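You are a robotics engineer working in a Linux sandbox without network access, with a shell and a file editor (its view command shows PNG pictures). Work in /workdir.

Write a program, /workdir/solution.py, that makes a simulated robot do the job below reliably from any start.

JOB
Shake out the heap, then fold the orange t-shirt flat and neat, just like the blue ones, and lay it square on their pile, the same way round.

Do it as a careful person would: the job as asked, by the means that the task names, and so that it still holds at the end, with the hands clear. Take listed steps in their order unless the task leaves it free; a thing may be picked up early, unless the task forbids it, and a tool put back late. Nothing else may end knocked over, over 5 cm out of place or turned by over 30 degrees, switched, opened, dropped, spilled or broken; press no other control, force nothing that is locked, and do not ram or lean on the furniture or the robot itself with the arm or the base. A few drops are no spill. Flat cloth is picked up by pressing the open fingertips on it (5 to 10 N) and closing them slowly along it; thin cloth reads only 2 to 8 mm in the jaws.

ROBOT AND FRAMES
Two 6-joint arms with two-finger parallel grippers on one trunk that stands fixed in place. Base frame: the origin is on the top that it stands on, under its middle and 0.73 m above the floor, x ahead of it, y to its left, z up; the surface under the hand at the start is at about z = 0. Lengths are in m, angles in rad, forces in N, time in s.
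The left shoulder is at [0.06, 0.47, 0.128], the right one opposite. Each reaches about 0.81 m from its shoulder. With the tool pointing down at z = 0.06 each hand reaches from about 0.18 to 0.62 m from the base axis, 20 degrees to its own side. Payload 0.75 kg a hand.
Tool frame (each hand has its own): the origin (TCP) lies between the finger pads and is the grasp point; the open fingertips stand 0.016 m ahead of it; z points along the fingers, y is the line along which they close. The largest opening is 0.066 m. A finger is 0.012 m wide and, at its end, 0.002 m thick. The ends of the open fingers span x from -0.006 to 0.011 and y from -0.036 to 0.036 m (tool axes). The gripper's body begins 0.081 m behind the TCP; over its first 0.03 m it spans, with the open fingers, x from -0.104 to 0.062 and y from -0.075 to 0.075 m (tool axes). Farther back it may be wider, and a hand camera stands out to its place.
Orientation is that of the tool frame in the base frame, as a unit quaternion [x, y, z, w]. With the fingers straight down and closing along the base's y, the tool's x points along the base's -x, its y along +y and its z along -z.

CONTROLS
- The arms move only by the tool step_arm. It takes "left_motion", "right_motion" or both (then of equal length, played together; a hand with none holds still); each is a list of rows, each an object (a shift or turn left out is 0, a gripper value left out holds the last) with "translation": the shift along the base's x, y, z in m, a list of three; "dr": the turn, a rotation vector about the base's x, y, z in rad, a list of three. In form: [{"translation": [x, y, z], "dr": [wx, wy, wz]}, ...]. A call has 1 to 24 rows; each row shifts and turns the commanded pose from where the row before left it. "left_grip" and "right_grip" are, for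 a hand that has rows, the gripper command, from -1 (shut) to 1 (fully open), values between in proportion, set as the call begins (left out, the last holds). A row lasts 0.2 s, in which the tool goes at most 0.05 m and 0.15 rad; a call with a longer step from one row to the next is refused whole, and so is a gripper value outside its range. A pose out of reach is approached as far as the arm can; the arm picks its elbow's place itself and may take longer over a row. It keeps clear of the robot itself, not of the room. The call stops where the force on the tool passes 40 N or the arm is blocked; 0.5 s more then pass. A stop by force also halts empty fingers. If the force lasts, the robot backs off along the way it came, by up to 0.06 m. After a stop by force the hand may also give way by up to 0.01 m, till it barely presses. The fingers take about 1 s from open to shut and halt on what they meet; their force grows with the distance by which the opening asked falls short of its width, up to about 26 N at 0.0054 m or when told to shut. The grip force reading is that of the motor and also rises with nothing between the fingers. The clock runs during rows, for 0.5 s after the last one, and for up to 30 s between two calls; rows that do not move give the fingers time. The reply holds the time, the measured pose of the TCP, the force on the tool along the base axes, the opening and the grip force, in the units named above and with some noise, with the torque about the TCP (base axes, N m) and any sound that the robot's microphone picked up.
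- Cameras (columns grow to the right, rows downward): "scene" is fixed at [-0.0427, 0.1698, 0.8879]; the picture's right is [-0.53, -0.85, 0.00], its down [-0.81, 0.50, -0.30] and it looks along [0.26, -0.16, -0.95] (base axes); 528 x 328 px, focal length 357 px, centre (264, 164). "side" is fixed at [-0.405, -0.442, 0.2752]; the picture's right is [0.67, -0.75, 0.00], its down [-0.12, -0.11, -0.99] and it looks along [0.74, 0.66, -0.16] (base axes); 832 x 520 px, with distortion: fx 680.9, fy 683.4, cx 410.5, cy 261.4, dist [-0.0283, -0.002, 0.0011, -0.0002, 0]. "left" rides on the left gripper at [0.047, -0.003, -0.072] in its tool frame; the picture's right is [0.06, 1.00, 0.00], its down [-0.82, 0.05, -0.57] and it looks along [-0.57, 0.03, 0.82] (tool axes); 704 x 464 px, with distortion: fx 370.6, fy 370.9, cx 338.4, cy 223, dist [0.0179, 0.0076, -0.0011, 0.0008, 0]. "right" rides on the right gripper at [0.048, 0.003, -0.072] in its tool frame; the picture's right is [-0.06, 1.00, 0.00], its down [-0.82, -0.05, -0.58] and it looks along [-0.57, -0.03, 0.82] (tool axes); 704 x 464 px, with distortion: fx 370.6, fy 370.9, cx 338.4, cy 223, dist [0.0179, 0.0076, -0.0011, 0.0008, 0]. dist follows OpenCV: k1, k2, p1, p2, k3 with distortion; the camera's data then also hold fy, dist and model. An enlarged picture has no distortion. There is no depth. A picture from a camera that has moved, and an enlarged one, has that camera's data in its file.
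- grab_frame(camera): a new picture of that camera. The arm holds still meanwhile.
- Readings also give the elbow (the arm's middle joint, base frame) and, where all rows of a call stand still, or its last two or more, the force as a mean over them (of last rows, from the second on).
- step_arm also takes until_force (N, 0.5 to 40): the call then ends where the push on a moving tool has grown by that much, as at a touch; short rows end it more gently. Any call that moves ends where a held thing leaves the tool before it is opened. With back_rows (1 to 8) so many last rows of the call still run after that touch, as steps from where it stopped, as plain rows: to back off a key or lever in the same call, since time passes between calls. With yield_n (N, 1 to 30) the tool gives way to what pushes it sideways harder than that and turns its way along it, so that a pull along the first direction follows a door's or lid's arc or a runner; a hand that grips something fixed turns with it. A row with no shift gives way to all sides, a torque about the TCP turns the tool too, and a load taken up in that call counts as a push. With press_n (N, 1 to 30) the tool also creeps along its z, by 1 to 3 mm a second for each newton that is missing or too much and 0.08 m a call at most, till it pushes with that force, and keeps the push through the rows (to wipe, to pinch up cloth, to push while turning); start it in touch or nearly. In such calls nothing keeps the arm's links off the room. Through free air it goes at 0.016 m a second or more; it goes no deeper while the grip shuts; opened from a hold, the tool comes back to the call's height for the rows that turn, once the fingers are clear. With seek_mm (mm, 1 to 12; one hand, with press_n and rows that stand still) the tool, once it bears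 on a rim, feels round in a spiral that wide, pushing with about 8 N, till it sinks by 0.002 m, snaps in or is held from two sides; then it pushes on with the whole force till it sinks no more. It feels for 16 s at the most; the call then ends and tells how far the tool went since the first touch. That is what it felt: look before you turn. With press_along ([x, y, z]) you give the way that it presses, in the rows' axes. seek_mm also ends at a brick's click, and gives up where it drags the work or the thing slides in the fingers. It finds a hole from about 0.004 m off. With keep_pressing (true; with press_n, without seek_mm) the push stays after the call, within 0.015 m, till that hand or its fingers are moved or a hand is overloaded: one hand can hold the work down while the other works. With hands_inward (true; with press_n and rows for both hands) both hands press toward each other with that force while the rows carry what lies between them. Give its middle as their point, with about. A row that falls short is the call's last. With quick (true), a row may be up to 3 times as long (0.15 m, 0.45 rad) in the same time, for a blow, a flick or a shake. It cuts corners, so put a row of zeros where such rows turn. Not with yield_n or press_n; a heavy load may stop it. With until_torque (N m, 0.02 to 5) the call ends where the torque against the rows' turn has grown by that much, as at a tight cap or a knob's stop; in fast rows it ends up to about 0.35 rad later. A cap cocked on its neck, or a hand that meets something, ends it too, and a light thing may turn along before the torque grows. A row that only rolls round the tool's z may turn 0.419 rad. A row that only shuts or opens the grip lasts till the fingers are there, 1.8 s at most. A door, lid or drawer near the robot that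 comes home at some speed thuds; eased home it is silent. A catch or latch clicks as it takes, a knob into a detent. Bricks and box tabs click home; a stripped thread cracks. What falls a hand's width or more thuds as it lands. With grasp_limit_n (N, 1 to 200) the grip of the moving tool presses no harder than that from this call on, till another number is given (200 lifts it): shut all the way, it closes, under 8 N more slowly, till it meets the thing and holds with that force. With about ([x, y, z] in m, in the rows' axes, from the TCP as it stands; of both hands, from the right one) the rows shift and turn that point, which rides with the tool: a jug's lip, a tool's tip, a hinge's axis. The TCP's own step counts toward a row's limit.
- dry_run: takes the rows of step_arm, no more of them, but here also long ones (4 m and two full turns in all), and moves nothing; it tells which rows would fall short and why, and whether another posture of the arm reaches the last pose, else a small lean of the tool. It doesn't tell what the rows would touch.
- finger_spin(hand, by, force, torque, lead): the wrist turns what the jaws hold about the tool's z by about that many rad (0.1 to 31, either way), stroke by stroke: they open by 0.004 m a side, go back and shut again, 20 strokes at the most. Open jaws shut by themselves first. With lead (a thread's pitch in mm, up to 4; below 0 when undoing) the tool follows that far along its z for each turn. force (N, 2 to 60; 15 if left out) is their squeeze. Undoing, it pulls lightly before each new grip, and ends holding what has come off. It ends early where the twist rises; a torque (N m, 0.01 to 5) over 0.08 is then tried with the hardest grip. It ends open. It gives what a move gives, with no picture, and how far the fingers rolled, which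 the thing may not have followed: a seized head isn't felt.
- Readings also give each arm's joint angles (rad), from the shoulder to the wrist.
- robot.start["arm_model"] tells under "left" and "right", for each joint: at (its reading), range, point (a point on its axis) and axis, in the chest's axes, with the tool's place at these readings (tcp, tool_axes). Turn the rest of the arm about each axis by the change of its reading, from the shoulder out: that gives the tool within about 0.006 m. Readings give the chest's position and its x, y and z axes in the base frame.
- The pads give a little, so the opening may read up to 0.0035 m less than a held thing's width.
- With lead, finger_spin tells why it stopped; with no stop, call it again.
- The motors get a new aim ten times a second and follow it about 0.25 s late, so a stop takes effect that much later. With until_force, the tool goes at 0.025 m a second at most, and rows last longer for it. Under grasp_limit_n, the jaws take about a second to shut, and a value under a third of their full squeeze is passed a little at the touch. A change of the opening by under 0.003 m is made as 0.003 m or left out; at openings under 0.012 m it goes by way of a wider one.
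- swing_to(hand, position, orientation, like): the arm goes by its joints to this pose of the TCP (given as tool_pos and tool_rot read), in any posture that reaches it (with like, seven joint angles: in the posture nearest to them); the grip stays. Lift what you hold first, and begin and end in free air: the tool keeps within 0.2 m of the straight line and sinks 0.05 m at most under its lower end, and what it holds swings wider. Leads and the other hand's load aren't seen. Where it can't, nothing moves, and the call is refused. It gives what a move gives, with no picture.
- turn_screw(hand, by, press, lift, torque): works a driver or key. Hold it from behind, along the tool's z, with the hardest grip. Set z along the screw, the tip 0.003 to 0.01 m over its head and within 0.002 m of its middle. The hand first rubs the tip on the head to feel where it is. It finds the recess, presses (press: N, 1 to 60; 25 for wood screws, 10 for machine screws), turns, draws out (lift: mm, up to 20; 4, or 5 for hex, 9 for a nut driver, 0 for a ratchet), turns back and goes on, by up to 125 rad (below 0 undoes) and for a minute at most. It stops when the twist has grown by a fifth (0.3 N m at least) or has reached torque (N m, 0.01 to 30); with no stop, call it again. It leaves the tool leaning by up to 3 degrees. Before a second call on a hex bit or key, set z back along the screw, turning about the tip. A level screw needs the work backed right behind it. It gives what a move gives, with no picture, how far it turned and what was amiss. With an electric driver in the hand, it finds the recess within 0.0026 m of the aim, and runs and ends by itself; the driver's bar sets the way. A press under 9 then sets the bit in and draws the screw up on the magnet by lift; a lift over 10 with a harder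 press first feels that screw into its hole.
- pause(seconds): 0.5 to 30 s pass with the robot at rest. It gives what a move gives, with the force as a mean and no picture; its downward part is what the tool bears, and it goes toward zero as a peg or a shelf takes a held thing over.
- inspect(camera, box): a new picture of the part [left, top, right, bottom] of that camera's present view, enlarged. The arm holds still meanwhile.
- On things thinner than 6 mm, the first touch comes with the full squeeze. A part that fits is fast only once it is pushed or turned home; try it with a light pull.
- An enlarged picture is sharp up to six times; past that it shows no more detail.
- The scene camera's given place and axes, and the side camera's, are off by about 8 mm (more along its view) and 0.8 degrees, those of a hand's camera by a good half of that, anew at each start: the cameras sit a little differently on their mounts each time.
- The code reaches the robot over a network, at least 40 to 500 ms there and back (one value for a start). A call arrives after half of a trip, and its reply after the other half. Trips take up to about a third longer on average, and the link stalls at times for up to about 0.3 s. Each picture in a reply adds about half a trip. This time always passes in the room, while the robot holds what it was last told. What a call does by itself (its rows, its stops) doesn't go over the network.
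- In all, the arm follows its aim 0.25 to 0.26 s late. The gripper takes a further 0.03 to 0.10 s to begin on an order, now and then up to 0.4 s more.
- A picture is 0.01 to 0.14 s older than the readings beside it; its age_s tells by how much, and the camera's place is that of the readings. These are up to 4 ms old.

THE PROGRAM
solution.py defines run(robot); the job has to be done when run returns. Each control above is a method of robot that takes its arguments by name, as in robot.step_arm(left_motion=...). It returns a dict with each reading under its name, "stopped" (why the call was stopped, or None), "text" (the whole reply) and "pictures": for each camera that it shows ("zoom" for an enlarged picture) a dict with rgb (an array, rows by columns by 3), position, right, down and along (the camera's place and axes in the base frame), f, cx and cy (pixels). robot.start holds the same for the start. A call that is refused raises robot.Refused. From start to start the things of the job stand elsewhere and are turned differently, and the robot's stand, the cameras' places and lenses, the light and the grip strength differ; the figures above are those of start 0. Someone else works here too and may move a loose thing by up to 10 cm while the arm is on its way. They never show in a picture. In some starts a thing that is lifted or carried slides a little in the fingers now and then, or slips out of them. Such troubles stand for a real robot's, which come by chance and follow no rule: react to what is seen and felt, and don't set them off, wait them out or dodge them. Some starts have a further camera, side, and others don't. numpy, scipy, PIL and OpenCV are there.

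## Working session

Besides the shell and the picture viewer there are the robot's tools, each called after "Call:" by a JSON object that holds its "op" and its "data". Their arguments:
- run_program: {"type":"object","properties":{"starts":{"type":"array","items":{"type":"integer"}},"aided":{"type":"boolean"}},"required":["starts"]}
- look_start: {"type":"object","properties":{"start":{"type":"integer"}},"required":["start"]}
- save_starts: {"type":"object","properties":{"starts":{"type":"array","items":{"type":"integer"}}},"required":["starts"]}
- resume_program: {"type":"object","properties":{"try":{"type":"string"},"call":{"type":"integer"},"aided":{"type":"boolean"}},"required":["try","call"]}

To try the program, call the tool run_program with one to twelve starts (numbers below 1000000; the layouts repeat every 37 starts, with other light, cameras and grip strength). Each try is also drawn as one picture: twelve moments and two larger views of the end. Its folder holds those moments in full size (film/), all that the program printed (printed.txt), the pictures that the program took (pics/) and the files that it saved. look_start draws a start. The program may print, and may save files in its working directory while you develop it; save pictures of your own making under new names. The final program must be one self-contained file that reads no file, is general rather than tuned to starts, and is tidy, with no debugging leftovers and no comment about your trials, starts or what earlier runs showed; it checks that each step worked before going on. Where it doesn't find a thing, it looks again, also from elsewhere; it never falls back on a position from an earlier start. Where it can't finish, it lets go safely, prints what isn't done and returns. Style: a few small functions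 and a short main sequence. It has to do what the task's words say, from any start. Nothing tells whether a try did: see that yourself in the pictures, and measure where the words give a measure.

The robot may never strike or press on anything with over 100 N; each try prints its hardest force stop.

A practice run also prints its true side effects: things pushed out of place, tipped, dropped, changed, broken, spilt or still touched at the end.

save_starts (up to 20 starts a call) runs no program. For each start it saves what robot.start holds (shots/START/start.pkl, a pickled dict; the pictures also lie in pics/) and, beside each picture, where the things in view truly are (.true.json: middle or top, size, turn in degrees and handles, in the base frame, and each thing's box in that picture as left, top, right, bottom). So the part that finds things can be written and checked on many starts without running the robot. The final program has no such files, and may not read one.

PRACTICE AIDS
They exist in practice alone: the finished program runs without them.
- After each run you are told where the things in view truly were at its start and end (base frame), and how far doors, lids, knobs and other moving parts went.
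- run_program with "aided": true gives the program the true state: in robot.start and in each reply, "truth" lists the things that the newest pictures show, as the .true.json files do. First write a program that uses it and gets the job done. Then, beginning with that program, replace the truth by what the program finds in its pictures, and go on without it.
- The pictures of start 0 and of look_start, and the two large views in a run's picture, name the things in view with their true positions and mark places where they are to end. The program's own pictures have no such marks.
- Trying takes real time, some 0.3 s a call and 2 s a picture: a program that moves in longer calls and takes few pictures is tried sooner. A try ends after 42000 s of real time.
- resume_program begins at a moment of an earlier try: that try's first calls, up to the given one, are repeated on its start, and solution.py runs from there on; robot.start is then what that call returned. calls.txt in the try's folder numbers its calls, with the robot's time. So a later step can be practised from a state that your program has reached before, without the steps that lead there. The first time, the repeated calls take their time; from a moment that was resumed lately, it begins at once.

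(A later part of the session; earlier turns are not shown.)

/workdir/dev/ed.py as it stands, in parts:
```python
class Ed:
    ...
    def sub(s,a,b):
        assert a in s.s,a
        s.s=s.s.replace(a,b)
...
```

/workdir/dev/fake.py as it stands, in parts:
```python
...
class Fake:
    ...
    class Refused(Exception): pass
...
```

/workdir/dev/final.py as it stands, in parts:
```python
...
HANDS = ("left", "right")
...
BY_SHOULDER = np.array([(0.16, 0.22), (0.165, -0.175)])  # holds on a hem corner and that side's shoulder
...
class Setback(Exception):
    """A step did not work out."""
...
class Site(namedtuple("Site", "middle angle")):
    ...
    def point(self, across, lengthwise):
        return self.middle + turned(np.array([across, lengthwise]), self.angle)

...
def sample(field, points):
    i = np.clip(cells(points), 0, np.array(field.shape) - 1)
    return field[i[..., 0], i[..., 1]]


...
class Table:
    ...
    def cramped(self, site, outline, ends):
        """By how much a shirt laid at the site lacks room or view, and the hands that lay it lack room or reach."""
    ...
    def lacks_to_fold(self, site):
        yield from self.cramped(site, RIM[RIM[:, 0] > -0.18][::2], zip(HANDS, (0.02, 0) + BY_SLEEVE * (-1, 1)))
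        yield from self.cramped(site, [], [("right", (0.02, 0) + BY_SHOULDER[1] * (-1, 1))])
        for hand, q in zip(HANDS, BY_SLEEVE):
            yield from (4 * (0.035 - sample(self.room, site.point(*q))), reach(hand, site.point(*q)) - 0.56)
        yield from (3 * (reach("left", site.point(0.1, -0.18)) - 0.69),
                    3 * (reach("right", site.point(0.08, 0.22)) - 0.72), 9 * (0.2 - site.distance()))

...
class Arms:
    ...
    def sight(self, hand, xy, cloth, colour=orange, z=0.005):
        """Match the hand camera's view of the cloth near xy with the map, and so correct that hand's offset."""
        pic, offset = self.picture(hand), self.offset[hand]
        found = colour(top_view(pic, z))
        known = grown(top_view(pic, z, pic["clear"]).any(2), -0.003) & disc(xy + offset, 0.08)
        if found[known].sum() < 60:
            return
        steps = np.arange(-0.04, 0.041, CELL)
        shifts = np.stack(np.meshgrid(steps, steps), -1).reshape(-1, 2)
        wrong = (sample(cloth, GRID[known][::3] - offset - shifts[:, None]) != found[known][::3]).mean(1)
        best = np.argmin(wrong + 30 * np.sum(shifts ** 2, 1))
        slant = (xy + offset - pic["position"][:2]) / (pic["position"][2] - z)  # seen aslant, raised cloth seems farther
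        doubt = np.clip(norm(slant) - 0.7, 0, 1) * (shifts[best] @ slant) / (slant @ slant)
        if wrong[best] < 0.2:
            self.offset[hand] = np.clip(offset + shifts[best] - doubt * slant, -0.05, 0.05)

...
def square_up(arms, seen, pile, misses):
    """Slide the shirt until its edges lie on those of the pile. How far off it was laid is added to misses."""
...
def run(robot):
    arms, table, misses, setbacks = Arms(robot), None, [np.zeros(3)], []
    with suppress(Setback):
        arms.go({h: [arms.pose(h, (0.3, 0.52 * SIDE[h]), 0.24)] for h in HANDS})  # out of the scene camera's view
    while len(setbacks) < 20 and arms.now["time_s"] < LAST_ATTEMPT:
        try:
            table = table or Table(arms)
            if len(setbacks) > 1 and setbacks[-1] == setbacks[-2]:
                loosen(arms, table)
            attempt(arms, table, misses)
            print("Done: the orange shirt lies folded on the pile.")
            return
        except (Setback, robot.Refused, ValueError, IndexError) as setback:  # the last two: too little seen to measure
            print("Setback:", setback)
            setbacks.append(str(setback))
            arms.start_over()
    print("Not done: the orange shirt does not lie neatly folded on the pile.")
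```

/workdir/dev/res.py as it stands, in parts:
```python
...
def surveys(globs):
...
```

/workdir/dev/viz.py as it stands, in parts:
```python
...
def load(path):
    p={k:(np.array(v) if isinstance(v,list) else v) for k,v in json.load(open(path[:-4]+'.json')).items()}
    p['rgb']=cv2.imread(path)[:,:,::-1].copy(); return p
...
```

```bash
cd /workdir && cat dev/ed.py; cat > /tmp/e1.py <<'EOF'
p='/workdir/dev/final.py'
s=open(p).read()
a='''        yield from self.cramped(site, [], [("right", (0.02, 0) + BY_SHOULDER[1] * (-1, 1))])
'''
b=a+'''        for q in product((-0.11, 0.11), np.linspace(-0.23, 0.23, 14)):
            yield 0.02 - sample(self.room, site.point(*q))
'''
assert s.count(a)==1
s=s.replace(a,b)
a='''        slant = (xy + offset - pic["position"][:2]) / (pic["position"][2] - z)  # seen aslant, raised cloth seems farther
        doubt = np.clip(norm(slant) - 0.7, 0, 1) * (shifts[best] @ slant) / (slant @ slant)
'''
b='''        slant = (xy + offset - pic["position"][:2]) / (pic["position"][2] - z)
        doubt = np.clip(norm(slant) - 0.7, 0, 1) * (shifts[best] @ slant) / (slant @ slant)  # raised cloth seems farther
'''
assert s.count(a)==1
s=s.replace(a,b)
open(p,'w').write(s)
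EOF
python3 /tmp/e1.py; awk 'length>120{print FILENAME": "FNR": "length}' dev/final.py; cat /tmp/tr0.py; cat /tmp/cmp.py; cmp dev/job.py dev/job_v23.py; sed -n 1,200p dev/fake.py
```

```text
class Ed:
    def __init__(s,p='/workdir/dev/job.py'): s.p=p; s.s=open(p).read()
    def sub(s,a,b):
        assert a in s.s,a
        s.s=s.s.replace(a,b)
    def between(s,a,b,new):
        i=s.s.index(a); j=s.s.index(b,i+1) if b else len(s.s); s.s=s.s[:i]+new+s.s[j:]
    def __enter__(s): return s
    def __exit__(s,t,*a):
        if t is None: open(s.p,'w').write(s.s)
dev/final.py: 524: 121
import sys,pickle; sys.path.insert(0,'/workdir/dev'); out=sys.argv[1]; sys.argv=sys.argv[:1]
import fake,job,numpy as np
R={}
for n in (22,0):
    f=fake.Fake(n); f.variant=0; log=[]; job.note=lambda *a:log.append(' '.join(map(str,a))); job.run(f); R[n]=f.trace,log
pickle.dump(R,open(out,'wb'))
import pickle,numpy as np,sys
A=pickle.load(open(sys.argv[1],'rb'));B=pickle.load(open(sys.argv[2],'rb'))
for n in A:
  for h in A[n][0]:
    a,b=np.array(A[n][0][h]),np.array(B[n][0][h]); m=min(len(a),len(b)); print(n,h,len(a),len(b),abs(a[:m]-b[:m]).max(),abs(a[-m:]-b[-m:]).max())
print('\n'.join(l[:110] for l in B[22][1] if not l.startswith(('sight','crease'))))
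"""Kinematic stand-in with a scripted cloth, only to catch coding errors before a slow run."""
import glob, pickle, json, sys, os, numpy as np, cv2, time
sys.path.insert(0,'/workdir/dev')
from scipy.spatial.transform import Rotation as R
import job, viz
from job import *
def ik(h,p,r):
    w=np.array(p)-r.apply([0,0,0.2])-SHOULDER[h]; b=np.arctan2(w[1],w[0]); d=norm(w)
    f=np.arctan2(np.hypot(*w[:2]),w[2])+np.arccos(min(1,d/0.606)); z=(R.from_euler('ZY',[b,f]).inv()*r).apply([0,0,1])
    return d,np.arccos(z[2]),np.arctan2(z[1],z[0]),np.hypot(*w[:2])
class Fake:
    front=False
    class Refused(Exception): pass
    def __init__(s,n):
        s.start=pickle.load(open(f'/workdir/shots/{n}/start.pkl','rb')); s.s=dict(s.start); s.s['text']=''; s.warn=[]; s.trace={h:[] for h in HANDS}
        k=sorted(glob.glob(f'/workdir/keep/*_start{n}/002_scene.png')); v=top_view(viz.load(k[0]) if k else s.start['pictures']['scene']); s.cloth=largest(orange(v)&(GRID[...,0]>-0.03))
        s.bg=cv2.inpaint(v,grown(s.cloth,0.03).astype('u1'),5,cv2.INPAINT_NS); s.bg[~grown(v.any(2),-0.004)]=110; s.v=v
    def step_arm(s,**k):
        assert s.s['time_s']<400
        s.s=dict(s.s); m=3 if k.get('quick') else 1; ns=set()
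        for h in HANDS:
            rows=k.get(h+'_motion')
            if rows is None: assert h+'_grip' not in k; continue
            assert 1<=len(rows)<=24; ns.add(len(rows)); json.dumps(k)
            for r in rows:
                d,w=np.array(r.get('translation',[0,0,0])),np.array(r.get('dr',[0,0,0.]))
                assert norm(d)<=0.05*m and norm(w)<=0.15*m,(d,w)
                p=s.s[h+'_tool_pos']=(s.s[h+'_tool_pos']+d).round(5).tolist(); rot=R.from_rotvec(w)*R.from_quat(s.s[h+'_tool_rot']); s.s[h+'_tool_rot']=rot.as_quat().tolist()
                dd,pitch,roll,rad=ik(h,p,rot); s.trace[h].append(p); s.roll(h,p,rot)
                if not(0.15<dd<0.602 and pitch<2.15 and (abs(roll)<2.2 and pitch>0.15 or abs(np.sin(roll))*pitch<0.03) and rad>0.04): s.warn.append((s.s['time_s'],h[0],np.round([dd,pitch,roll,rad],2).tolist(),np.round(p,2).tolist()))
            if h+'_grip' in k:
                assert -1<=k[h+'_grip']<=1; s.s[h+'_finger_gap']=max(0.007,(k[h+'_grip']+1)*0.033); s.s[h+'_gripper_force']=26 if k[h+'_grip']==-1 else 0
        assert len(ns)==1; s.s['time_s']=round(s.s['time_s']+0.75+0.2*ns.pop(),1); return s.s
    def roll(s,h,p,r):
        w=np.array(p)-r.apply([0,0,0.2])-SHOULDER[h]; b=np.arctan2(w[1],w[0])
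        f=np.arctan2(np.hypot(*w[:2]),w[2])+np.arccos(min(1,norm(w)/0.606)); a,pitch,c=(R.from_euler('ZY',[b,f]).inv()*r).as_euler('ZYZ')
        if pitch<0.1 or abs(a)>2.5: c+=a
        q=np.unwrap([s.s[h+'_joint angles'][6],-SIDE[h]*c])[1]; s.s[h+'_joint angles']=[-SIDE[h]*b,0,0,0,0,0,q]
        if abs(q)>2.97: s.warn.append((s.s['time_s'],h[0],'ROLL',round(q,2)))
    def grab_frame(s,camera):
        p=dict(s.start['pictures'][camera])
        if camera in HANDS:
            r=R.from_quat(s.s[camera+'_tool_rot'])*R.from_quat(s.start[camera+'_tool_rot']).inv()
            p['position']=s.s[camera+'_tool_pos']+r.apply(p['position']-s.start[camera+'_tool_pos'])
            for a in('right','down','along'): p[a]=r.apply(p[a])
        H,W=p['rgb'].shape[:2]; u,v=np.meshgrid(np.arange(W)+.5,np.arange(H)+.5)
        d=((u-p['cx'])/p['f'])[...,None]*p['right']+((v-p['cy'])/p['f'])[...,None]*p['down']+p['along']
        P=(p['position']+d*((0.005-p['position'][2])/np.minimum(d[...,2:],-1e-3)))[...,:2]-((0.012,-0.008) if camera in HANDS else 0)
        t=s.bg.copy(); t[s.cloth]=(200,100,50); t[(norm(GRID-(0.2,0),axis=2)<0.03)&s.front]=(210,190,60); c=((GRID[0,0]-P)/CELL).astype('f4')
        p['rgb']=cv2.remap(t,c[...,1],c[...,0],cv2.INTER_LINEAR,borderMode=cv2.BORDER_REPLICATE); return {'pictures':{camera:p}}
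def F(arms): return arms.robot.__dict__.get("r",arms.robot)
def after(name,fn):
    f=getattr(job,name)
    def w(*a,**k): r=f(*a,**k); fn(*a,**k); return r
    setattr(job,name,w)
def flat(site,rho): 
    th=site.angle; return fit_depth(np.array([*site.middle,th,np.pi,rho,0.02]),GRID)>0
def trailed(arms,table,h,length): F(arms).cloth=norm((GRID-(table.lane,-0.08))/(0.07,0.43*length),axis=2)<1
def laid(arms,ends,far,angle,k=0):
    fr=sys._getframe(2)
    if fr.f_code.co_name in("lay_sideways","lay2"): F(arms).cloth=flat(fr.f_locals['site'],0.3); F(arms).front=not F(arms).front; return
    H,S=np.array([0.158,0.218]),np.array([-0.25,-0.12]); hh=HANDS[F(arms).variant]; a,b=arms.tip(hh)[:2],arms.tip(OTHER[hh])[:2]
    if hh=='right': H,S=H*(-1,1),S*(-1,1)
    th=direction(b-a)-direction(S-H); n=heading(direction(S-H)+np.pi/2); n*=np.sign(n[1])
    F(arms).cloth=fit_depth(np.array([*(a-turned(H,th)),th,direction(n),n@H,0]),GRID)>0; F(arms).D=F(arms).cloth; F(arms).variant=0
def folded(arms,table,site,holds,sign,w=0): F(arms).cloth=flat(site,0.1)&((GRID-site.middle)@heading(site.angle)<(0.1 if sign>0 else 1)); F(arms).site=site
def slid(arms,hand,site,goal,b=0,z=0):
    q=goal.local(GRID); F(arms).cloth=(abs(q[...,0])<0.1)&(abs(q[...,1])<(0.235 if b else 0.122))
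after('slide',slid); after('trail',trailed); after('shake_and_lay',laid); after('fold_side',folded)
job.square_up=lambda a,s,p,m:(survey(a,s.middle),a.go({'left':[a.parked('left')]},step=0.1),job.slide(a,'left',p._replace(angle=p.angle+0.1),p,z=0.06))
if __name__=='__main__':
    ims=[];L=[]
    for i,n in enumerate(sys.argv[1:]):
        log=[]; job.note=lambda *a:(log.append(' '.join(map(str,a))),open('/tmp/fake.log','w').write('\n'.join(log)))
        f=Fake(int(n.rstrip('lr'))); f.site=Site(np.zeros(2),0); f.variant=int(n[-1]=='r'); t=time.time(); job.run(f)
        print(n,'t',f.s['time_s'],'cpu',round(time.time()-t),[l for l in log if l.startswith(('SETBACK','site '+HANDS[f.variant]))],len(f.warn),list({w[0]:w for w in f.warn}.values())[:4])
        open('/tmp/fake.log','w').write('\n'.join(log))
        o=f.v[:,:,::-1].copy()
        for m,c in((f.D,(255,0,255)),(flat(f.site,0.3),(0,255,0))): o[m&~ndimage.binary_erosion(m,iterations=2)]=c
        for h,c in zip(HANDS,((255,255,0),(0,255,255))): cv2.polylines(o,[cells(np.array(f.trace[h])[:,:2])[:,::-1].copy()],False,c,1)
        ims.append(o[110:500]);L.append(n)
    viz.sheet(ims,4,'/workdir/pics/m0.png',size=(385,273),labels=L)
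```

```bash
cd /workdir && PYTHONPATH=dev python3 - <<'EOF'
from ed import Ed
with Ed('/workdir/dev/final.py') as e:
    e.sub('''        slant = (xy + offset - pic["position"][:2]) / (pic["position"][2] - z)
        doubt = np.clip(norm(slant) - 0.7, 0, 1) * (shifts[best] @ slant) / (slant @ slant)  # raised cloth seems farther
''','''        slant = (xy + offset - pic["position"][:2]) / (pic["position"][2] - z)  # aslant, raised cloth seems farther
        doubt = np.clip(norm(slant) - 0.7, 0, 1) * (shifts[best] @ slant) / (slant @ slant)
''')
EOF
awk 'length>120{print FILENAME": "FNR": "length}' dev/final.py
cat > /tmp/tr1.py <<'EOF'
import sys,pickle,importlib.util,json
sys.path.insert(0,'/workdir/dev'); src,out=sys.argv[1:3]; lays=sys.argv[3:]; sys.argv=sys.argv[:1]
spec=importlib.util.spec_from_file_location('job',src); job=importlib.util.module_from_spec(spec); sys.modules['job']=job; spec.loader.exec_module(job)
import fake,numpy as np
R={}
for n in lays:
    f=fake.Fake(int(n.rstrip('lr'))); f.variant=int(n[-1]=='r'); log=[]; job.note=lambda *a:log.append(' '.join(map(str,a)))
    calls=[]; o=f.step_arm
    def sa(**k): calls.append(k); return o(**k)
    f.step_arm=sa
    g=f.grab_frame
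    def gf(camera): calls.append({'camera':camera}); return g(camera)
    f.grab_frame=gf
    try: job.run(f)
    except AssertionError as e: print('assert',n,e)
    R[n]=calls
pickle.dump(R,open(out,'wb'))
EOF
cat > /tmp/cmp1.py <<'EOF'
import pickle,numpy as np,sys
A=pickle.load(open(sys.argv[1],'rb'));B=pickle.load(open(sys.argv[2],'rb'))
def flat(c):
    v=[]
    for k in sorted(c):
        if k.endswith('motion'): v+=[x for r in c[k] for x in r['translation']+r['dr']]
        elif k!='camera': v+=list(np.ravel(c[k]).astype(float))
    return np.array(v)
for n in A:
    worst=0
    for i,(a,b) in enumerate(zip(A[n],B[n])):
        fa,fb=flat(a),flat(b)
        if sorted(a)!=sorted(b) or len(fa)!=len(fb) or a.get('camera')!=b.get('camera'): print(n,'differs at',i,sorted(a),sorted(b),len(fa),len(fb)); break
        if len(fa):
            d=abs(fa-fb).max()
            if d>1e-4 and worst<=1e-4: print(n,'first numeric',i,d)
            worst=max(worst,d)
    print(n,len(A[n]),len(B[n]),worst)
EOF
nproc
for l in 22l 0r 2r 9r; do (timeout 500 python3 /tmp/tr1.py dev/job_v23.py /tmp/A$l.pkl $l; timeout 500 python3 /tmp/tr1.py dev/final.py /tmp/B$l.pkl $l; python3 /tmp/cmp1.py /tmp/A$l.pkl /tmp/B$l.pkl) > /tmp/o$l.txt 2>&1 & done; wait; cat /tmp/o22l.txt /tmp/o0r.txt /tmp/o2r.txt /tmp/o9r.txt
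```

```text
2
Done: the orange shirt lies folded on the pile.
Done: the orange shirt lies folded on the pile.
22l 145 145 6.661338147750939e-16
Done: the orange shirt lies folded on the pile.
Done: the orange shirt lies folded on the pile.
0r 161 161 1.5265566588595902e-15
Done: the orange shirt lies folded on the pile.
Done: the orange shirt lies folded on the pile.
2r 161 161 5.551115123125783e-17
Done: the orange shirt lies folded on the pile.
Done: the orange shirt lies folded on the pile.
9r 161 161 4.440892098500626e-16
```

```bash
cd /workdir && cat dev/sqt.py; cat dev/spy.py; cat dev/hook.py; cat dev/build; cat dev/keep; ls runs | tail -15; df -h /workdir | tail -1
```

```text
import sys; sys.path.insert(0,'/workdir/dev')
import job
from res import *
class A:
    def go(s,*a,**k): pass
    def parked(s,h): pass
job.note=lambda *a:print(name,*a[1:],end=' ')
def sl(*a,**k): raise Setback('slide')
job.slide=sl
for name,pic,seen,l in surveys(sys.argv[1]):
    job.survey=lambda a,xy:pic
    try: job.square_up(A(),seen,seen,[]); print('OK')
    except Setback as e: print(str(e)[-8:])
"""Development wrapper: logs each call to log.txt instead of printing."""
import time, json, numpy as np
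class Spy:
    def __init__(s, robot, limit=1e9):
        s.limit=limit
        s.r=robot; s.start=robot.start; s.Refused=robot.Refused; s.f=open('log.txt','w',buffering=1); s.n=0; s.t0=time.time(); s.truth=None; s.last=robot.start
        s.see(robot.start)
    def see(s,r):
        for t in r.get('truth') or []:
            if 'orange' in t['name']:
                s.truth=t; s.note('   TRUTH',json.dumps({k:t[k] for k in t if k not in('name','box')}))
            if 'blue' in t['name'] and t['centre'][2]>0.035 and (t['centre'],t['yaw'])!=s.__dict__.get('blue'):
                s.blue=t['centre'],t['yaw']; s.note('   BLUE',json.dumps(s.blue))
    def note(s,*a): print(*a,file=s.f)
    def __getattr__(s,name):
        fn=getattr(s.r,name)
        def w(**k):
            if time.time()-s.t0>s.limit and name=='step_arm': raise TimeoutError
            r=fn(**k); s.n+=1
            d={a:(len(b) if a.endswith('motion') else (round(b,2) if isinstance(b,float) else b)) for a,b in k.items() if a!='press_along'}
            m=f"{s.n} {name} {' '.join(f'{a}={b}' for a,b in d.items())} w={time.time()-s.t0:.0f}".replace('_motion','')
            if 'left_tool_pos' in r:
                s.last=r; m+=f" t={r['time_s']}"
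                for h in ('left','right'):
                    if h+'_motion' in k: m+=f" {h[0].upper()}{r[h+'_tool_pos']} F{r[h+'_ft_force']} q={r[h+'_joint angles'][6]:.1f} n={r[h+'_gripper_force']:.0f} g={r[h+'_finger_gap']}"
                x=[l for l in r['text'].split('\n') if not l.startswith(('left_','right_','chest','time_s','stops so')) and 'joints allow' not in l]
                if x: m+=' !! '+' | '.join(x)[:260]
            s.note(m); s.see(r); return r
        return w


# ---- development wrapper
import traceback
_run=run
def run(robot):
    global note,look,take_side,square_up
    robot=Spy(robot,limit=WALL); note=robot.note
    look=lambda a:[robot.grab_frame(camera=c) for c in("side","scene") if c in robot.start["pictures"]]
    ts,sq=take_side,square_up
    def take_side(*a):
        if time.time()-robot.t0>WALL-2000: raise TimeoutError
        return ts(*a)
    def square_up(*a):
        try: sq(*a); note('ACCEPTED')
        except Setback as e:
            if time.time()-robot.t0>WALL-3000: note('REJECTED',e); raise TimeoutError
            raise
        require(time.time()-robot.t0>WALL-3000,'trying the redo')
    try: _run(robot); look(None)
    except Exception: note('EXC',traceback.format_exc()[-400:])
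#!/bin/bash
cd /workdir; (cat dev/job.py; echo; tail -n +2 dev/spy.py; echo "WALL=$1"; cat dev/hook.py) > solution.py
#!/bin/bash
# keep RUN: copy a run's scene and hand pictures to a place that survives
cd /workdir; for d in runs/$1*; do k=keep/$(basename $d); mkdir -p $k; cp -n $d/pics/* $k/ 2>/dev/null; done; du -sh keep
049_start285
049_start287
049_start291
050_start298
050_start300
050_start302
050_start306
050_start310
050_start314
050_start315
050_start316
050_start320
050_start321
050_start327
050_start329
/dev/vda        252G   13G   69G  16% /
```

```bash
cd /workdir && cat > /tmp/names.py <<'EOF'
import ast,sys,builtins,symtable
src=open(sys.argv[1]).read()
top=symtable.symtable(src,'f','exec')
defined={s.get_name() for s in top.get_symbols() if s.is_assigned() or s.is_imported() or s.is_namespace()}
used=set()
def walk(t):
    for s in t.get_symbols():
        if s.is_referenced() and (t is top or s.is_global()):
            used.add(s.get_name())
            if s.get_name() not in defined and not hasattr(builtins,s.get_name()): print('undefined',s.get_name(),'in',t.get_name())
        if t is not top and t.get_type()=='function' and s.is_local() and not s.is_referenced() and not s.get_name().startswith(('_','.')):
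            def free(c): return any((x.get_name()==s.get_name() and x.is_free()) for x in c.get_symbols()) or any(free(k) for k in c.get_children())
            if not any(free(c) for c in t.get_children()): print('unused local',s.get_name(),'in',t.get_name())
    for c in t.get_children(): walk(c)
walk(top)
print('unused globals',defined-used)
tree=ast.parse(src)
meth={}
for c in [n for n in tree.body if isinstance(n,ast.ClassDef)]:
    for f in c.body:
        if isinstance(f,ast.FunctionDef): meth[f.name]=c.name
stores={n.attr for n in ast.walk(tree) if isinstance(n,ast.Attribute) and isinstance(n.ctx,ast.Store)}
loads={n.attr for n in ast.walk(tree) if isinstance(n,ast.Attribute) and isinstance(n.ctx,ast.Load)}
print('unused methods',set(meth)-loads, 'unused attrs',stores-loads)
for n in ast.walk(tree):
    if isinstance(n,ast.Attribute) and isinstance(n.value,ast.Name) and n.value.id in('self','arms','table','load','site','pile','seen','goal') and n.attr not in meth and n.attr not in stores and n.attr not in('middle','angle','_replace'): print('attr?',n.value.id,n.attr,n.lineno)
print(sorted(((f.end_lineno-f.lineno+1,f.name) for f in ast.walk(tree) if isinstance(f,ast.FunctionDef)),reverse=True)[:8])
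EOF
python3 /tmp/names.py dev/final.py
```

```text
unused local step in along
unused local log in free_table
unused local flip in at_site
unused local i in go
unused local rest in insist
unused local z in hover
unused local s in hover
unused local z in touch
unused local slack in touch
unused local low in touch
unused local least in take
unused local z in slip_out
unused local drawn in slip_out
unused local way in slip_out
unused local to_middle in start_over
unused local state in genexpr
unused local table in trail
unused local way in lead
unused local h in lambda
unused local span in shake_out
unused local fit in take_side
unused local line in adjust_flap
unused local least in adjust_flap
unused local site in lead_hem
unused local way in lead_hem
unused local i in lead_hem
unused local short_of_it in pile_from_close_by
unused local least in scoop
unused local depth in scoop
unused local spot in scoop
unused local where in spots
unused local to_fold in __init__
unused local way in __init__
unused local stations in lead
unused local rest in lead
unused local row in take_shoulders
unused globals {'run'}
unused methods {'__init__'} unused attrs set()
[(29, 'scoop'), (23, 'fold_in_half'), (21, 'lay_on_pile'), (21, 'fit_shirt'), (19, 'spread_and_fold_sides'), (18, 'shake_and_lay'), (17, 'run'), (16, 'take_side')]
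```

```bash
cd /workdir && cat > /tmp/withfinal.py <<'EOF'
import sys,importlib.util,runpy
sys.path.insert(0,'/workdir/dev'); src=sys.argv[1]; sys.argv=sys.argv[2:]
spec=importlib.util.spec_from_file_location('job',src); job=importlib.util.module_from_spec(spec); sys.modules['job']=job; spec.loader.exec_module(job)
runpy.run_path(sys.argv[0],run_name='__main__')
EOF
cat > /tmp/sqt2.py <<'EOF'
import job
from res import *
class A:
    def go(s,*a,**k): pass
    def parked(s,h): pass
job.note=lambda *a:None
def sl(arms,hand,site,goal,place,z): raise Setback('slide '+str(np.round([*site.middle,site.angle,*goal.middle,goal.angle,*place,z],4)))
job.slide=sl
for name,pic,seen,l in surveys(sys.argv[1]):
    job.survey=lambda a,xy:pic
    m=[]
    try: job.square_up(A(),seen,seen,m); print(name,'OK')
    except Setback as e: print(name,e,np.round(m,3))
EOF
(timeout 500 python3 /tmp/withfinal.py dev/final.py /tmp/sqt2.py '050*' > /tmp/s1.txt 2>&1 &  timeout 500 python3 /tmp/withfinal.py dev/job_v23.py /tmp/sqt2.py '050*' > /tmp/s2.txt 2>&1; wait); cat /tmp/s1.txt; diff /tmp/s1.txt /tmp/s2.txt; ls runs/050_start327 runs/050_start327/pics | head -30; head -20 runs/050_start327/calls.txt; sed -n 1,60p dev/viz.py
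```

```text
050_298#204 slide [ 0.5548  0.2724  0.34    0.5529  0.2497  0.55   -0.016  -0.0143  0.059 ] [[ 0.001  0.009 -0.1  ]]
050_298#214 slide [ 0.5549  0.2666  0.37    0.5527  0.2578  0.535  -0.0091 -0.0051  0.059 ] [[ 0.001  0.004 -0.1  ]]
050_300#184 slide [ 0.5291  0.2267  0.791   0.5151  0.1999  0.866  -0.0478 -0.0058  0.059 ] [[ 0.006  0.012 -0.05 ]]
050_300#194 OK
050_300#381 OK
050_306#173 slide [ 0.5726  0.2385  0.55    0.547   0.2324  0.355  -0.0432  0.0057  0.059 ] [[0.011 0.003 0.1  ]]
050_306#183 OK
050_310#172 OK
050_310#182 the shirt on the pile is not neat []
050_310#381 slide [ 0.5801  0.2519  0.77    0.5588  0.2234  0.725  -0.0494 -0.0032  0.059 ] [[0.011 0.015 0.03 ]]
050_310#391 the shirt on the pile is not neat []
050_314#285 slide [ 0.5716  0.2973  0.671   0.5582  0.2517  0.881  -0.0409 -0.0115  0.059 ] [[ 0.009  0.02  -0.1  ]]
050_314#295 OK
050_315#350 the shirt on the pile is not neat []
050_316#195 slide [ 0.5802  0.2266  0.8     0.5604  0.2324  0.455  -0.0165  0.0126  0.059 ] [[ 0.008 -0.002  0.1  ]]
050_316#205 OK
050_320#156 OK
050_320#166 OK
050_320#349 OK
050_321#177 slide [ 0.4913  0.2247  0.851   0.4989  0.1924  0.761  -0.0291 -0.0163  0.059 ] [[-0.004  0.016  0.06 ]]
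050_321#187 OK
050_321#392 OK
050_329#243 slide [ 0.541   0.261   0.771   0.5721  0.2507  0.891   0.0231 -0.0177  0.059 ] [[-0.015  0.005 -0.08 ]]
050_329#253 slide [ 0.5495  0.2589  0.721   0.5651  0.2519  0.916   0.0122 -0.0107  0.059 ] [[-0.006  0.003 -0.1  ]]
050_329#263 slide [ 0.5505  0.259   0.741   0.5638  0.2518  0.906   0.0086 -0.0098  0.059 ] [[-0.005  0.003 -0.1  ]]
9c9
< 050_310#182 the shirt on the pile is not neat []
---
> 050_310#182 the shirt on the pile is not neat [[-0.001 -0.005  0.04 ]]
11c11
< 050_310#391 the shirt on the pile is not neat []
---
> 050_310#391 the shirt on the pile is not neat [[0.004 0.01  0.05 ]]
14c14
< 050_315#350 the shirt on the pile is not neat []
---
> 050_315#350 the shirt on the pile is not neat [[ 0.005  0.02  -0.1  ]]
runs/050_start327:
calls.txt
film
film.png
log.txt
pics
printed.txt
solution.py

runs/050_start327/pics:
000_left.json
000_left.png
000_right.json
000_right.png
000_scene.json
000_scene.png
000_side.json
000_side.png
002_scene.json
002_scene.png
003_scene.json
003_scene.png
004_scene.json
004_scene.png
005_scene.json
005_scene.png
016_scene.json
016_scene.png
018_right.json
018_right.png
1 3.3 s step_arm
2 3.6 s grab_frame
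3 4.3 s grab_frame
4 4.8 s grab_frame
5 5.3 s grab_frame
6 8.3 s step_arm
7 9.2 s step_arm
8 11.4 s step_arm
9 18.1 s step_arm
10 19.8 s step_arm
11 24.1 s step_arm
12 26.8 s step_arm
13 27.1 s grab_frame
14 29.7 s step_arm
15 30.0 s grab_frame
16 31.2 s step_arm
17 33.4 s step_arm
18 36.0 s step_arm
19 41.6 s step_arm
20 42.0 s grab_frame
import numpy as np, cv2, pickle, json, glob, os
np.set_printoptions(precision=4,suppress=True,linewidth=160)
def project(p,P):
    d=np.asarray(P,float)-p['position']; z=np.maximum(d@p['along'],1e-3); x=d@p['right']/z; y=d@p['down']/z
    if 'dist' in p:
        k1,k2,p1,p2,k3=p['dist']; r=np.minimum(x*x+y*y,4); k=1+r*(k1+r*(k2+r*k3))
        x,y=x*k+2*p1*x*y+p2*(r+2*x*x),y*k+p1*(r+2*y*y)+2*p2*x*y
    return np.stack([p['cx']+p['f']*x,p['cy']+p.get('fy',p['f'])*y],-1)
def top(p,z=0,x=(0.75,-0.15),y=(0.55,-0.5),res=0.0015):
    X,Y=np.meshgrid(np.arange(x[0],x[1],-res),np.arange(y[0],y[1],-res),indexing='ij')
    uv=project(p,np.stack([X,Y,0*X+z],-1)).astype('f4')-0.5
    return cv2.remap(np.ascontiguousarray(p['rgb'][:,:,::-1]),uv[...,0],uv[...,1],cv2.INTER_LINEAR)
def load(path):
    p={k:(np.array(v) if isinstance(v,list) else v) for k,v in json.load(open(path[:-4]+'.json')).items()}
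    p['rgb']=cv2.imread(path)[:,:,::-1].copy(); return p
def sheet(ims,cols,out='pics/m0.png',size=None,labels=None):
    size=size or ims[0].shape[1::-1]
    ims=[cv2.resize(i if i.ndim==3 else cv2.cvtColor(i,cv2.COLOR_GRAY2BGR),size,interpolation=cv2.INTER_AREA) for i in ims]
    for i,l in zip(ims,labels or []): cv2.putText(i,str(l),(4,16),0,0.5,(0,0,0),3); cv2.putText(i,str(l),(4,16),0,0.5,(0,255,255),1)
    ims+= [0*ims[0]]*(-len(ims)%cols)
    cv2.imwrite(out,np.vstack([np.hstack(ims[i:i+cols]) for i in range(0,len(ims),cols)]))
```

```bash
cd /workdir && cat > /tmp/fuzz.py <<'EOF'
import sys,glob,time,traceback,warnings,collections
import job
sq=job.square_up
import fake,viz,numpy as np
from job import *
job.square_up=sq
seed=int(sys.argv[1]); rng=np.random.default_rng(seed)
hit=collections.Counter()
def tracer(fr,ev,arg):
    if not fr.f_code.co_filename.endswith('final.py'): return None
    def loc(fr,ev,arg):
        if ev=='line': hit[fr.f_lineno]+=1
        return loc
    return loc
class Fz(fake.Fake):
    def step_arm(s,**k):
        t=s.s['time_s']; s.s=dict(s.s); s.s['time_s']=0
        if rng.random()<s.p/4: s.s['time_s']=t; raise s.Refused('refused')
        r=super().step_arm(**k); r['time_s']=t+r['time_s']*2; r['stopped']='force' if rng.random()<s.p else None
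        for h in HANDS:
            if rng.random()<s.p and r[h+'_finger_gap']<0.01: r[h+'_finger_gap']=0.0
        return r
    def grab_frame(s,camera):
        if camera=='scene' and rng.random()<s.p*6 and s.rec: return {'pictures':{camera:viz.load(rng.choice(s.rec))}}
        return super().grab_frame(camera)
t0=time.time(); sys.settrace(tracer)
while time.time()-t0<330:
    n=int(rng.integers(37)); f=Fz(n); f.variant=int(rng.integers(2)); f.p=rng.choice([0.004,0.02,0.06]); f.rec=glob.glob(f'/workdir/keep/*_start{n}/*_scene.png')
    print('==',n,f.p,flush=True)
    try: job.run(f)
    except Exception: traceback.print_exc()
sys.settrace(None)
import pickle; pickle.dump(hit,open(f'/tmp/hit{seed}.pkl','wb'))
EOF
(timeout 570 python3 /tmp/withfinal.py dev/final.py /tmp/fuzz.py 1 > /tmp/f1.txt 2>&1 &  timeout 570 python3 /tmp/withfinal.py dev/final.py /tmp/fuzz.py 2 > /tmp/f2.txt 2>&1; wait); cat /tmp/f1.txt /tmp/f2.txt | sort | uniq -c | sort -rn | head -70
```

```text
    105 Setback: the cloth slipped from the fingers
     84 Setback: force
     52 Setback: refused
     21 Not done: the orange shirt does not lie neatly folded on the pile.
     20 Setback: the blue pile was not found
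     16 Traceback (most recent call last):
     16 
     13   File "/workdir/dev/final.py", line 590, in go
     13     ~~~~~~~~~^^^^^^^^^^^^^^^^^^^^^^^^^^^^^^^^^^^^^^^^^^^^^^^^^^^^^^^^^^^^^^^^^^^^^^^^^^^^^^^^^^^^^^^^^^^^^^^^^^
     13     self.call({h: rows[h][i:i + 24] for h in paths}, {h: poses[h][:i + 25][-1] for h in paths}, gap, **options)
     11 Setback: the shirt does not lie face up on the pile
      9 fake.Fake.Refused: refused
      9   File "/workdir/dev/final.py", line 566, in call
      9   File "/tmp/fuzz.py", line 18, in step_arm
      9     self.now = self.robot.step_arm(**{h + "_motion": r for h, r in rows.items()}, **grips, **options)
      9     if rng.random()<s.p/4: s.s['time_s']=t; raise s.Refused('refused')
      9                ~~~~~~~~~~~~~~~~~~~^^^^^^^^^^^^^^^^^^^^^^^^^^^^^^^^^^^^^^^^^^^^^^^^^^^^^^^^^^^^^^^^^^^
      9                                             ^^^^^^^^^^^^^^^^^^^^^^^^^^
      8 During handling of the above exception, another exception occurred:
      8   File "/workdir/dev/final.py", line 675, in let_go
      8   File "/workdir/dev/final.py", line 596, in insist
      8   File "/workdir/dev/final.py", line 1294, in run
      8   File "/workdir/dev/final.py", line 1288, in run
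      8   File "/workdir/dev/final.py", line 1268, in attempt
      8   File "/tmp/fuzz.py", line 30, in <module>
      8     ~~~~~~~~~~~~~~~^^
      8     ~~~~~~~~~~~^^^^^^^^^^^^^^^^^^
      8     ~~~~~~~^^^^^^^^^^^^^^^^^^^^^
      8     try: job.run(f)
      8     strip = spread_and_fold_sides(arms, table)
      8     self.insist(paths, gap, 0.09)
      8     return self.go({h: path[rest:] for h, path in paths.items()}, *how)
      8     attempt(arms, table, misses)
      8     arms.start_over()
      8          ~~~~~~~^^^
      8            ~~~~~~~^^^^^^^^^^^^^^^^^^^^^^^^^^^^^^^^^^^^^^^^^^^^^^^^^^^^^
      7   File "/workdir/dev/final.py", line 58, in require
      7     raise Setback(complaint)
      6   File "/workdir/dev/final.py", line 944, in spread_and_fold_sides
      6     ~~~~~~~~~^^^^^^^^^^^^^^^^^^^^^^^^^^^^^^^^
      6     shake_out(arms, table, twisted=turns > 2)
      5   File "/workdir/dev/final.py", line 700, in start_over
      5     ~~~~~~~~~~~^^^^^^
      5     self.let_go(full)
      4 job.Setback: force
      4   File "/workdir/dev/final.py", line 574, in call
      4   File "/workdir/dev/fake.py", line 54, in w
      4     ~~~~~~~^^^^^^^^^^^^^^^^^^^^^^^^^^^^^^^^^^^^^^^^^^^^^^
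      4     require(not self.now["stopped"], self.now["stopped"])
      4     def w(*a,**k): r=f(*a,**k); fn(*a,**k); return r
      4                      ~^^^^^^^^
      3 Setback: the folded shirt slipped from the fingers
      3   File "/workdir/dev/final.py", line 695, in start_over
      3   File "/workdir/dev/final.py", line 600, in carry
      3     ~~~~~~~~~~~^^^^^^^
      3     ~~~~~~~^^^^^^^^^^^^^^^^^^
      3     self.let_go(empty)
      3     self.go(paths, **options)
      2 job.Setback: the cloth slipped from the fingers
      2 Setback: the shirt is out of reach
      2 == 36 0.02
      2 == 3 0.02
      2 == 14 0.02
      2   File "/workdir/dev/final.py", line 814, in shake_out
      2   File "/workdir/dev/final.py", line 808, in shake_out
      2   File "/workdir/dev/final.py", line 711, in trail
      2   File "/workdir/dev/final.py", line 601, in carry
      2     ~~~~~~~~~~~~^^^^^^^^^^^^^^^^^^^^^^^^^^^^^^^^^^^^^^^^^^^^^^^^^^^^^^^^^^
      2     ~~~~~~~~~~^^^^^^^^^^^^^^^^^^^^^^^^^
      2     ~~~~~~~^^^^^^^^^^^^^^^^^^^^^^^^^^^^^^^^^^^^^^^^^^^^^^^^^^^^^^^^^^^^^^^^^^^
```

```bash
cd /workdir && cat /tmp/f1.txt /tmp/f2.txt | grep -v '^ ' | grep -v '^==' | sort | uniq -c | sort -rn; python3 - <<'EOF'
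import pickle,ast
h=pickle.load(open('/tmp/hit1.pkl','rb'))+pickle.load(open('/tmp/hit2.pkl','rb'))
src=open('/workdir/dev/final.py').read(); L=src.split('\n')
for f in ast.walk(ast.parse(src)):
    if isinstance(f,ast.FunctionDef):
        for n in ast.walk(f):
            if isinstance(n,ast.stmt) and n is not f and not isinstance(n,(ast.FunctionDef,)) and not (isinstance(n,ast.Expr) and isinstance(n.value,ast.Constant)) and not any(h[i] for i in range(n.lineno,n.end_lineno+1)): print(n.lineno,L[n.lineno-1])
EOF
grep -il refus runs/04*/log.txt runs/05*/log.txt | head
```

```text
    105 Setback: the cloth slipped from the fingers
     84 Setback: force
     52 Setback: refused
     21 Not done: the orange shirt does not lie neatly folded on the pile.
     20 Setback: the blue pile was not found
     16 Traceback (most recent call last):
     16 
     11 Setback: the shirt does not lie face up on the pile
      9 fake.Fake.Refused: refused
      8 During handling of the above exception, another exception occurred:
      4 job.Setback: force
      3 Setback: the folded shirt slipped from the fingers
      2 job.Setback: the cloth slipped from the fingers
      2 Setback: the shirt is out of reach
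      1 job.Setback: the shirt is out of reach
      1 Setback: the sides are not folded in neatly
187     shade = np.log(channels(view)[1] + 1) * plain
188     fine, coarse = (ndimage.gaussian_filter(shade, s) / ndimage.gaussian_filter(plain + 1e-6, s) for s in (1.2, 6))
189     return np.std((fine - coarse)[plain])
324         return guess
719         camera = arms.robot.start["pictures"]["scene"]["position"]
720         xy = xy + (camera[:2] - xy) * (PILE_TOP + 0.02) / camera[2]
744     raise Setback("the end of the shirt could not be picked up")
743         arms.let_go([hand])
770             arms.let_go([hand])
843         arms.let_go()
870         slant += -0.06 if at_hem else 0.08
901             return
934         arms.let_go()
956     raise Setback("the shirt would not lie flat")
1131     return False
1182     raise Setback("the folded shirt could not be picked up")
1181         arms.slip_out(HANDS, 0.035, 0.036)
1212     log = ndimage.gaussian_filter(np.log(pic["rgb"][..., 1] + 1.0), 0.6)
1213     on_cloth = ndimage.binary_erosion(orange(pic["rgb"]), iterations=3)
1214     seams = ndimage.maximum_filter(ndimage.grey_closing(log, 7) - log, 3) * on_cloth
1215     ranges = np.arange(-0.06, 0.061, CELL), np.arange(0.03, 0.071, CELL), np.arange(0.046, 0.065, 0.006)
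1216     guesses = np.array(list(product(*ranges)))
1217     lowest, radii = guesses[:, None, :2], guesses[:, None, 2:]
1218     arcs = site.middle + turned(lowest + radii * ((0, 1) - heading(np.linspace(0.55, np.pi - 0.55, 31))), site.angle)
1219     u, v = project(pic, np.insert(arcs, 2, ON_PILE, -1)).T - 0.5
1220     return abs(guesses[np.percentile(ndimage.map_coordinates(seams, (v, u), order=1), 20, axis=0).argmax(), 0])
1225     sun, places = chest_print(view, cloth), site.local(GRID)
1226     square = np.max(abs(places[cloth]) - size / 2) < 0.016 and area(cloth) > 0.9 * size.prod()
1227     chest = grown(cloth, -0.016) & ~grown(sun, 0.008) & ~disc(site.point(0, 0.11), 0.08)
1228     shoulders = grown(cloth, -0.022) & (places[..., 1] > 0.03)
1229     smooth = wrinkles(view, chest) < 0.038 and wrinkles(view, shoulders) < 0.056
1230     centred = norm((places[sun].mean(0) - (0, -0.068)) * (1, 0.6)) < 0.022
1231     return square and smooth and centred and all(abs(size - PILE_SIZE) < 0.019)
1241     site, size = bulk(cloth, seen)
1242     require(is_neat(view, cloth, site, size), "the shirt on the pile is not neat")
1243     require(collar_offset(pic, site) < 0.023, "the collar is not in the middle")
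1244     return site, size, area(largest(blue(view))) < 0.009
1262     raise Setback("the shirt is not square on the pile")
1251         shift, turn = site.middle - seen.middle, site.angle - seen.angle
1252         off_edges = max(abs(seen.local(site.middle)) + abs(size - PILE_SIZE) / 2) + 0.05 * abs(turn)
1253         if covers and off_edges < most and abs(turn) < 6 * most:
1255         if slides == 0:
1257         if slides < 2:
1254             return
1256             misses.append(np.clip([*shift, turn], (-0.02, -0.02, -0.1), (0.02, 0.02, 0.1)))
1258             scale = 1 / max(norm(shift), 0.012)
1259             beyond = Site(pile.middle - 0.017 * scale * shift, pile.angle - 0.5 * turn)  # the arm and the layers give
1260             leading = (0.05, 0.02) * site.local(seen.middle) * scale  # pulled, the cloth does not ruck up
1261             slide(arms, "left", Site(pile.middle + shift, pile.angle + turn), beyond, leading, PILE_TOP + 0.006)
1289             print("Done: the orange shirt lies folded on the pile.")
1290             return
658         return False
1167         raise Setback("the arms did not get to the pile")
```

```bash
cd /workdir && PYTHONPATH=dev python3 - <<'EOF'
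from ed import Ed
with Ed('/workdir/dev/final.py') as e:
    e.sub('''        self.now = self.robot.step_arm(**{h + "_motion": r for h, r in rows.items()}, **grips, **options)
''','''        try:
            self.now = self.robot.step_arm(**{h + "_motion": r for h, r in rows.items()}, **grips, **options)
        except self.robot.Refused as refusal:
            raise Setback(refusal) from refusal
''')
    e.sub('''        except (Setback, robot.Refused, ValueError, IndexError) as setback:  # the last two: too little seen to measure
''','''        except (Setback, ValueError, IndexError) as setback:  # the last two: too little was seen to measure
''')
EOF
awk 'length>120{print FILENAME": "FNR": "length}' dev/final.py
timeout 500 python3 /tmp/tr1.py dev/final.py /tmp/B2r.pkl 2r; python3 /tmp/cmp1.py /tmp/A2r.pkl /tmp/B2r.pkl
cp dev/final.py solution.py; cp dev/final.py dev/final_051.py
python3 -c "
import random
random.seed(2027); out=[]
while len(out)<12:
    n=random.randrange(1000,1000000)
    if n%37 not in [o%37 for o in out]: out.append(n)
print(out,[o%37 for o in out])"
```

```text
Done: the orange shirt lies folded on the pile.
2r 161 161 5.551115123125783e-17
[114595, 973076, 487593, 84446, 15223, 688015, 339146, 426810, 657118, 846031, 193409, 419131] [6, 13, 7, 12, 16, 0, 4, 15, 35, 26, 10, 32]
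```

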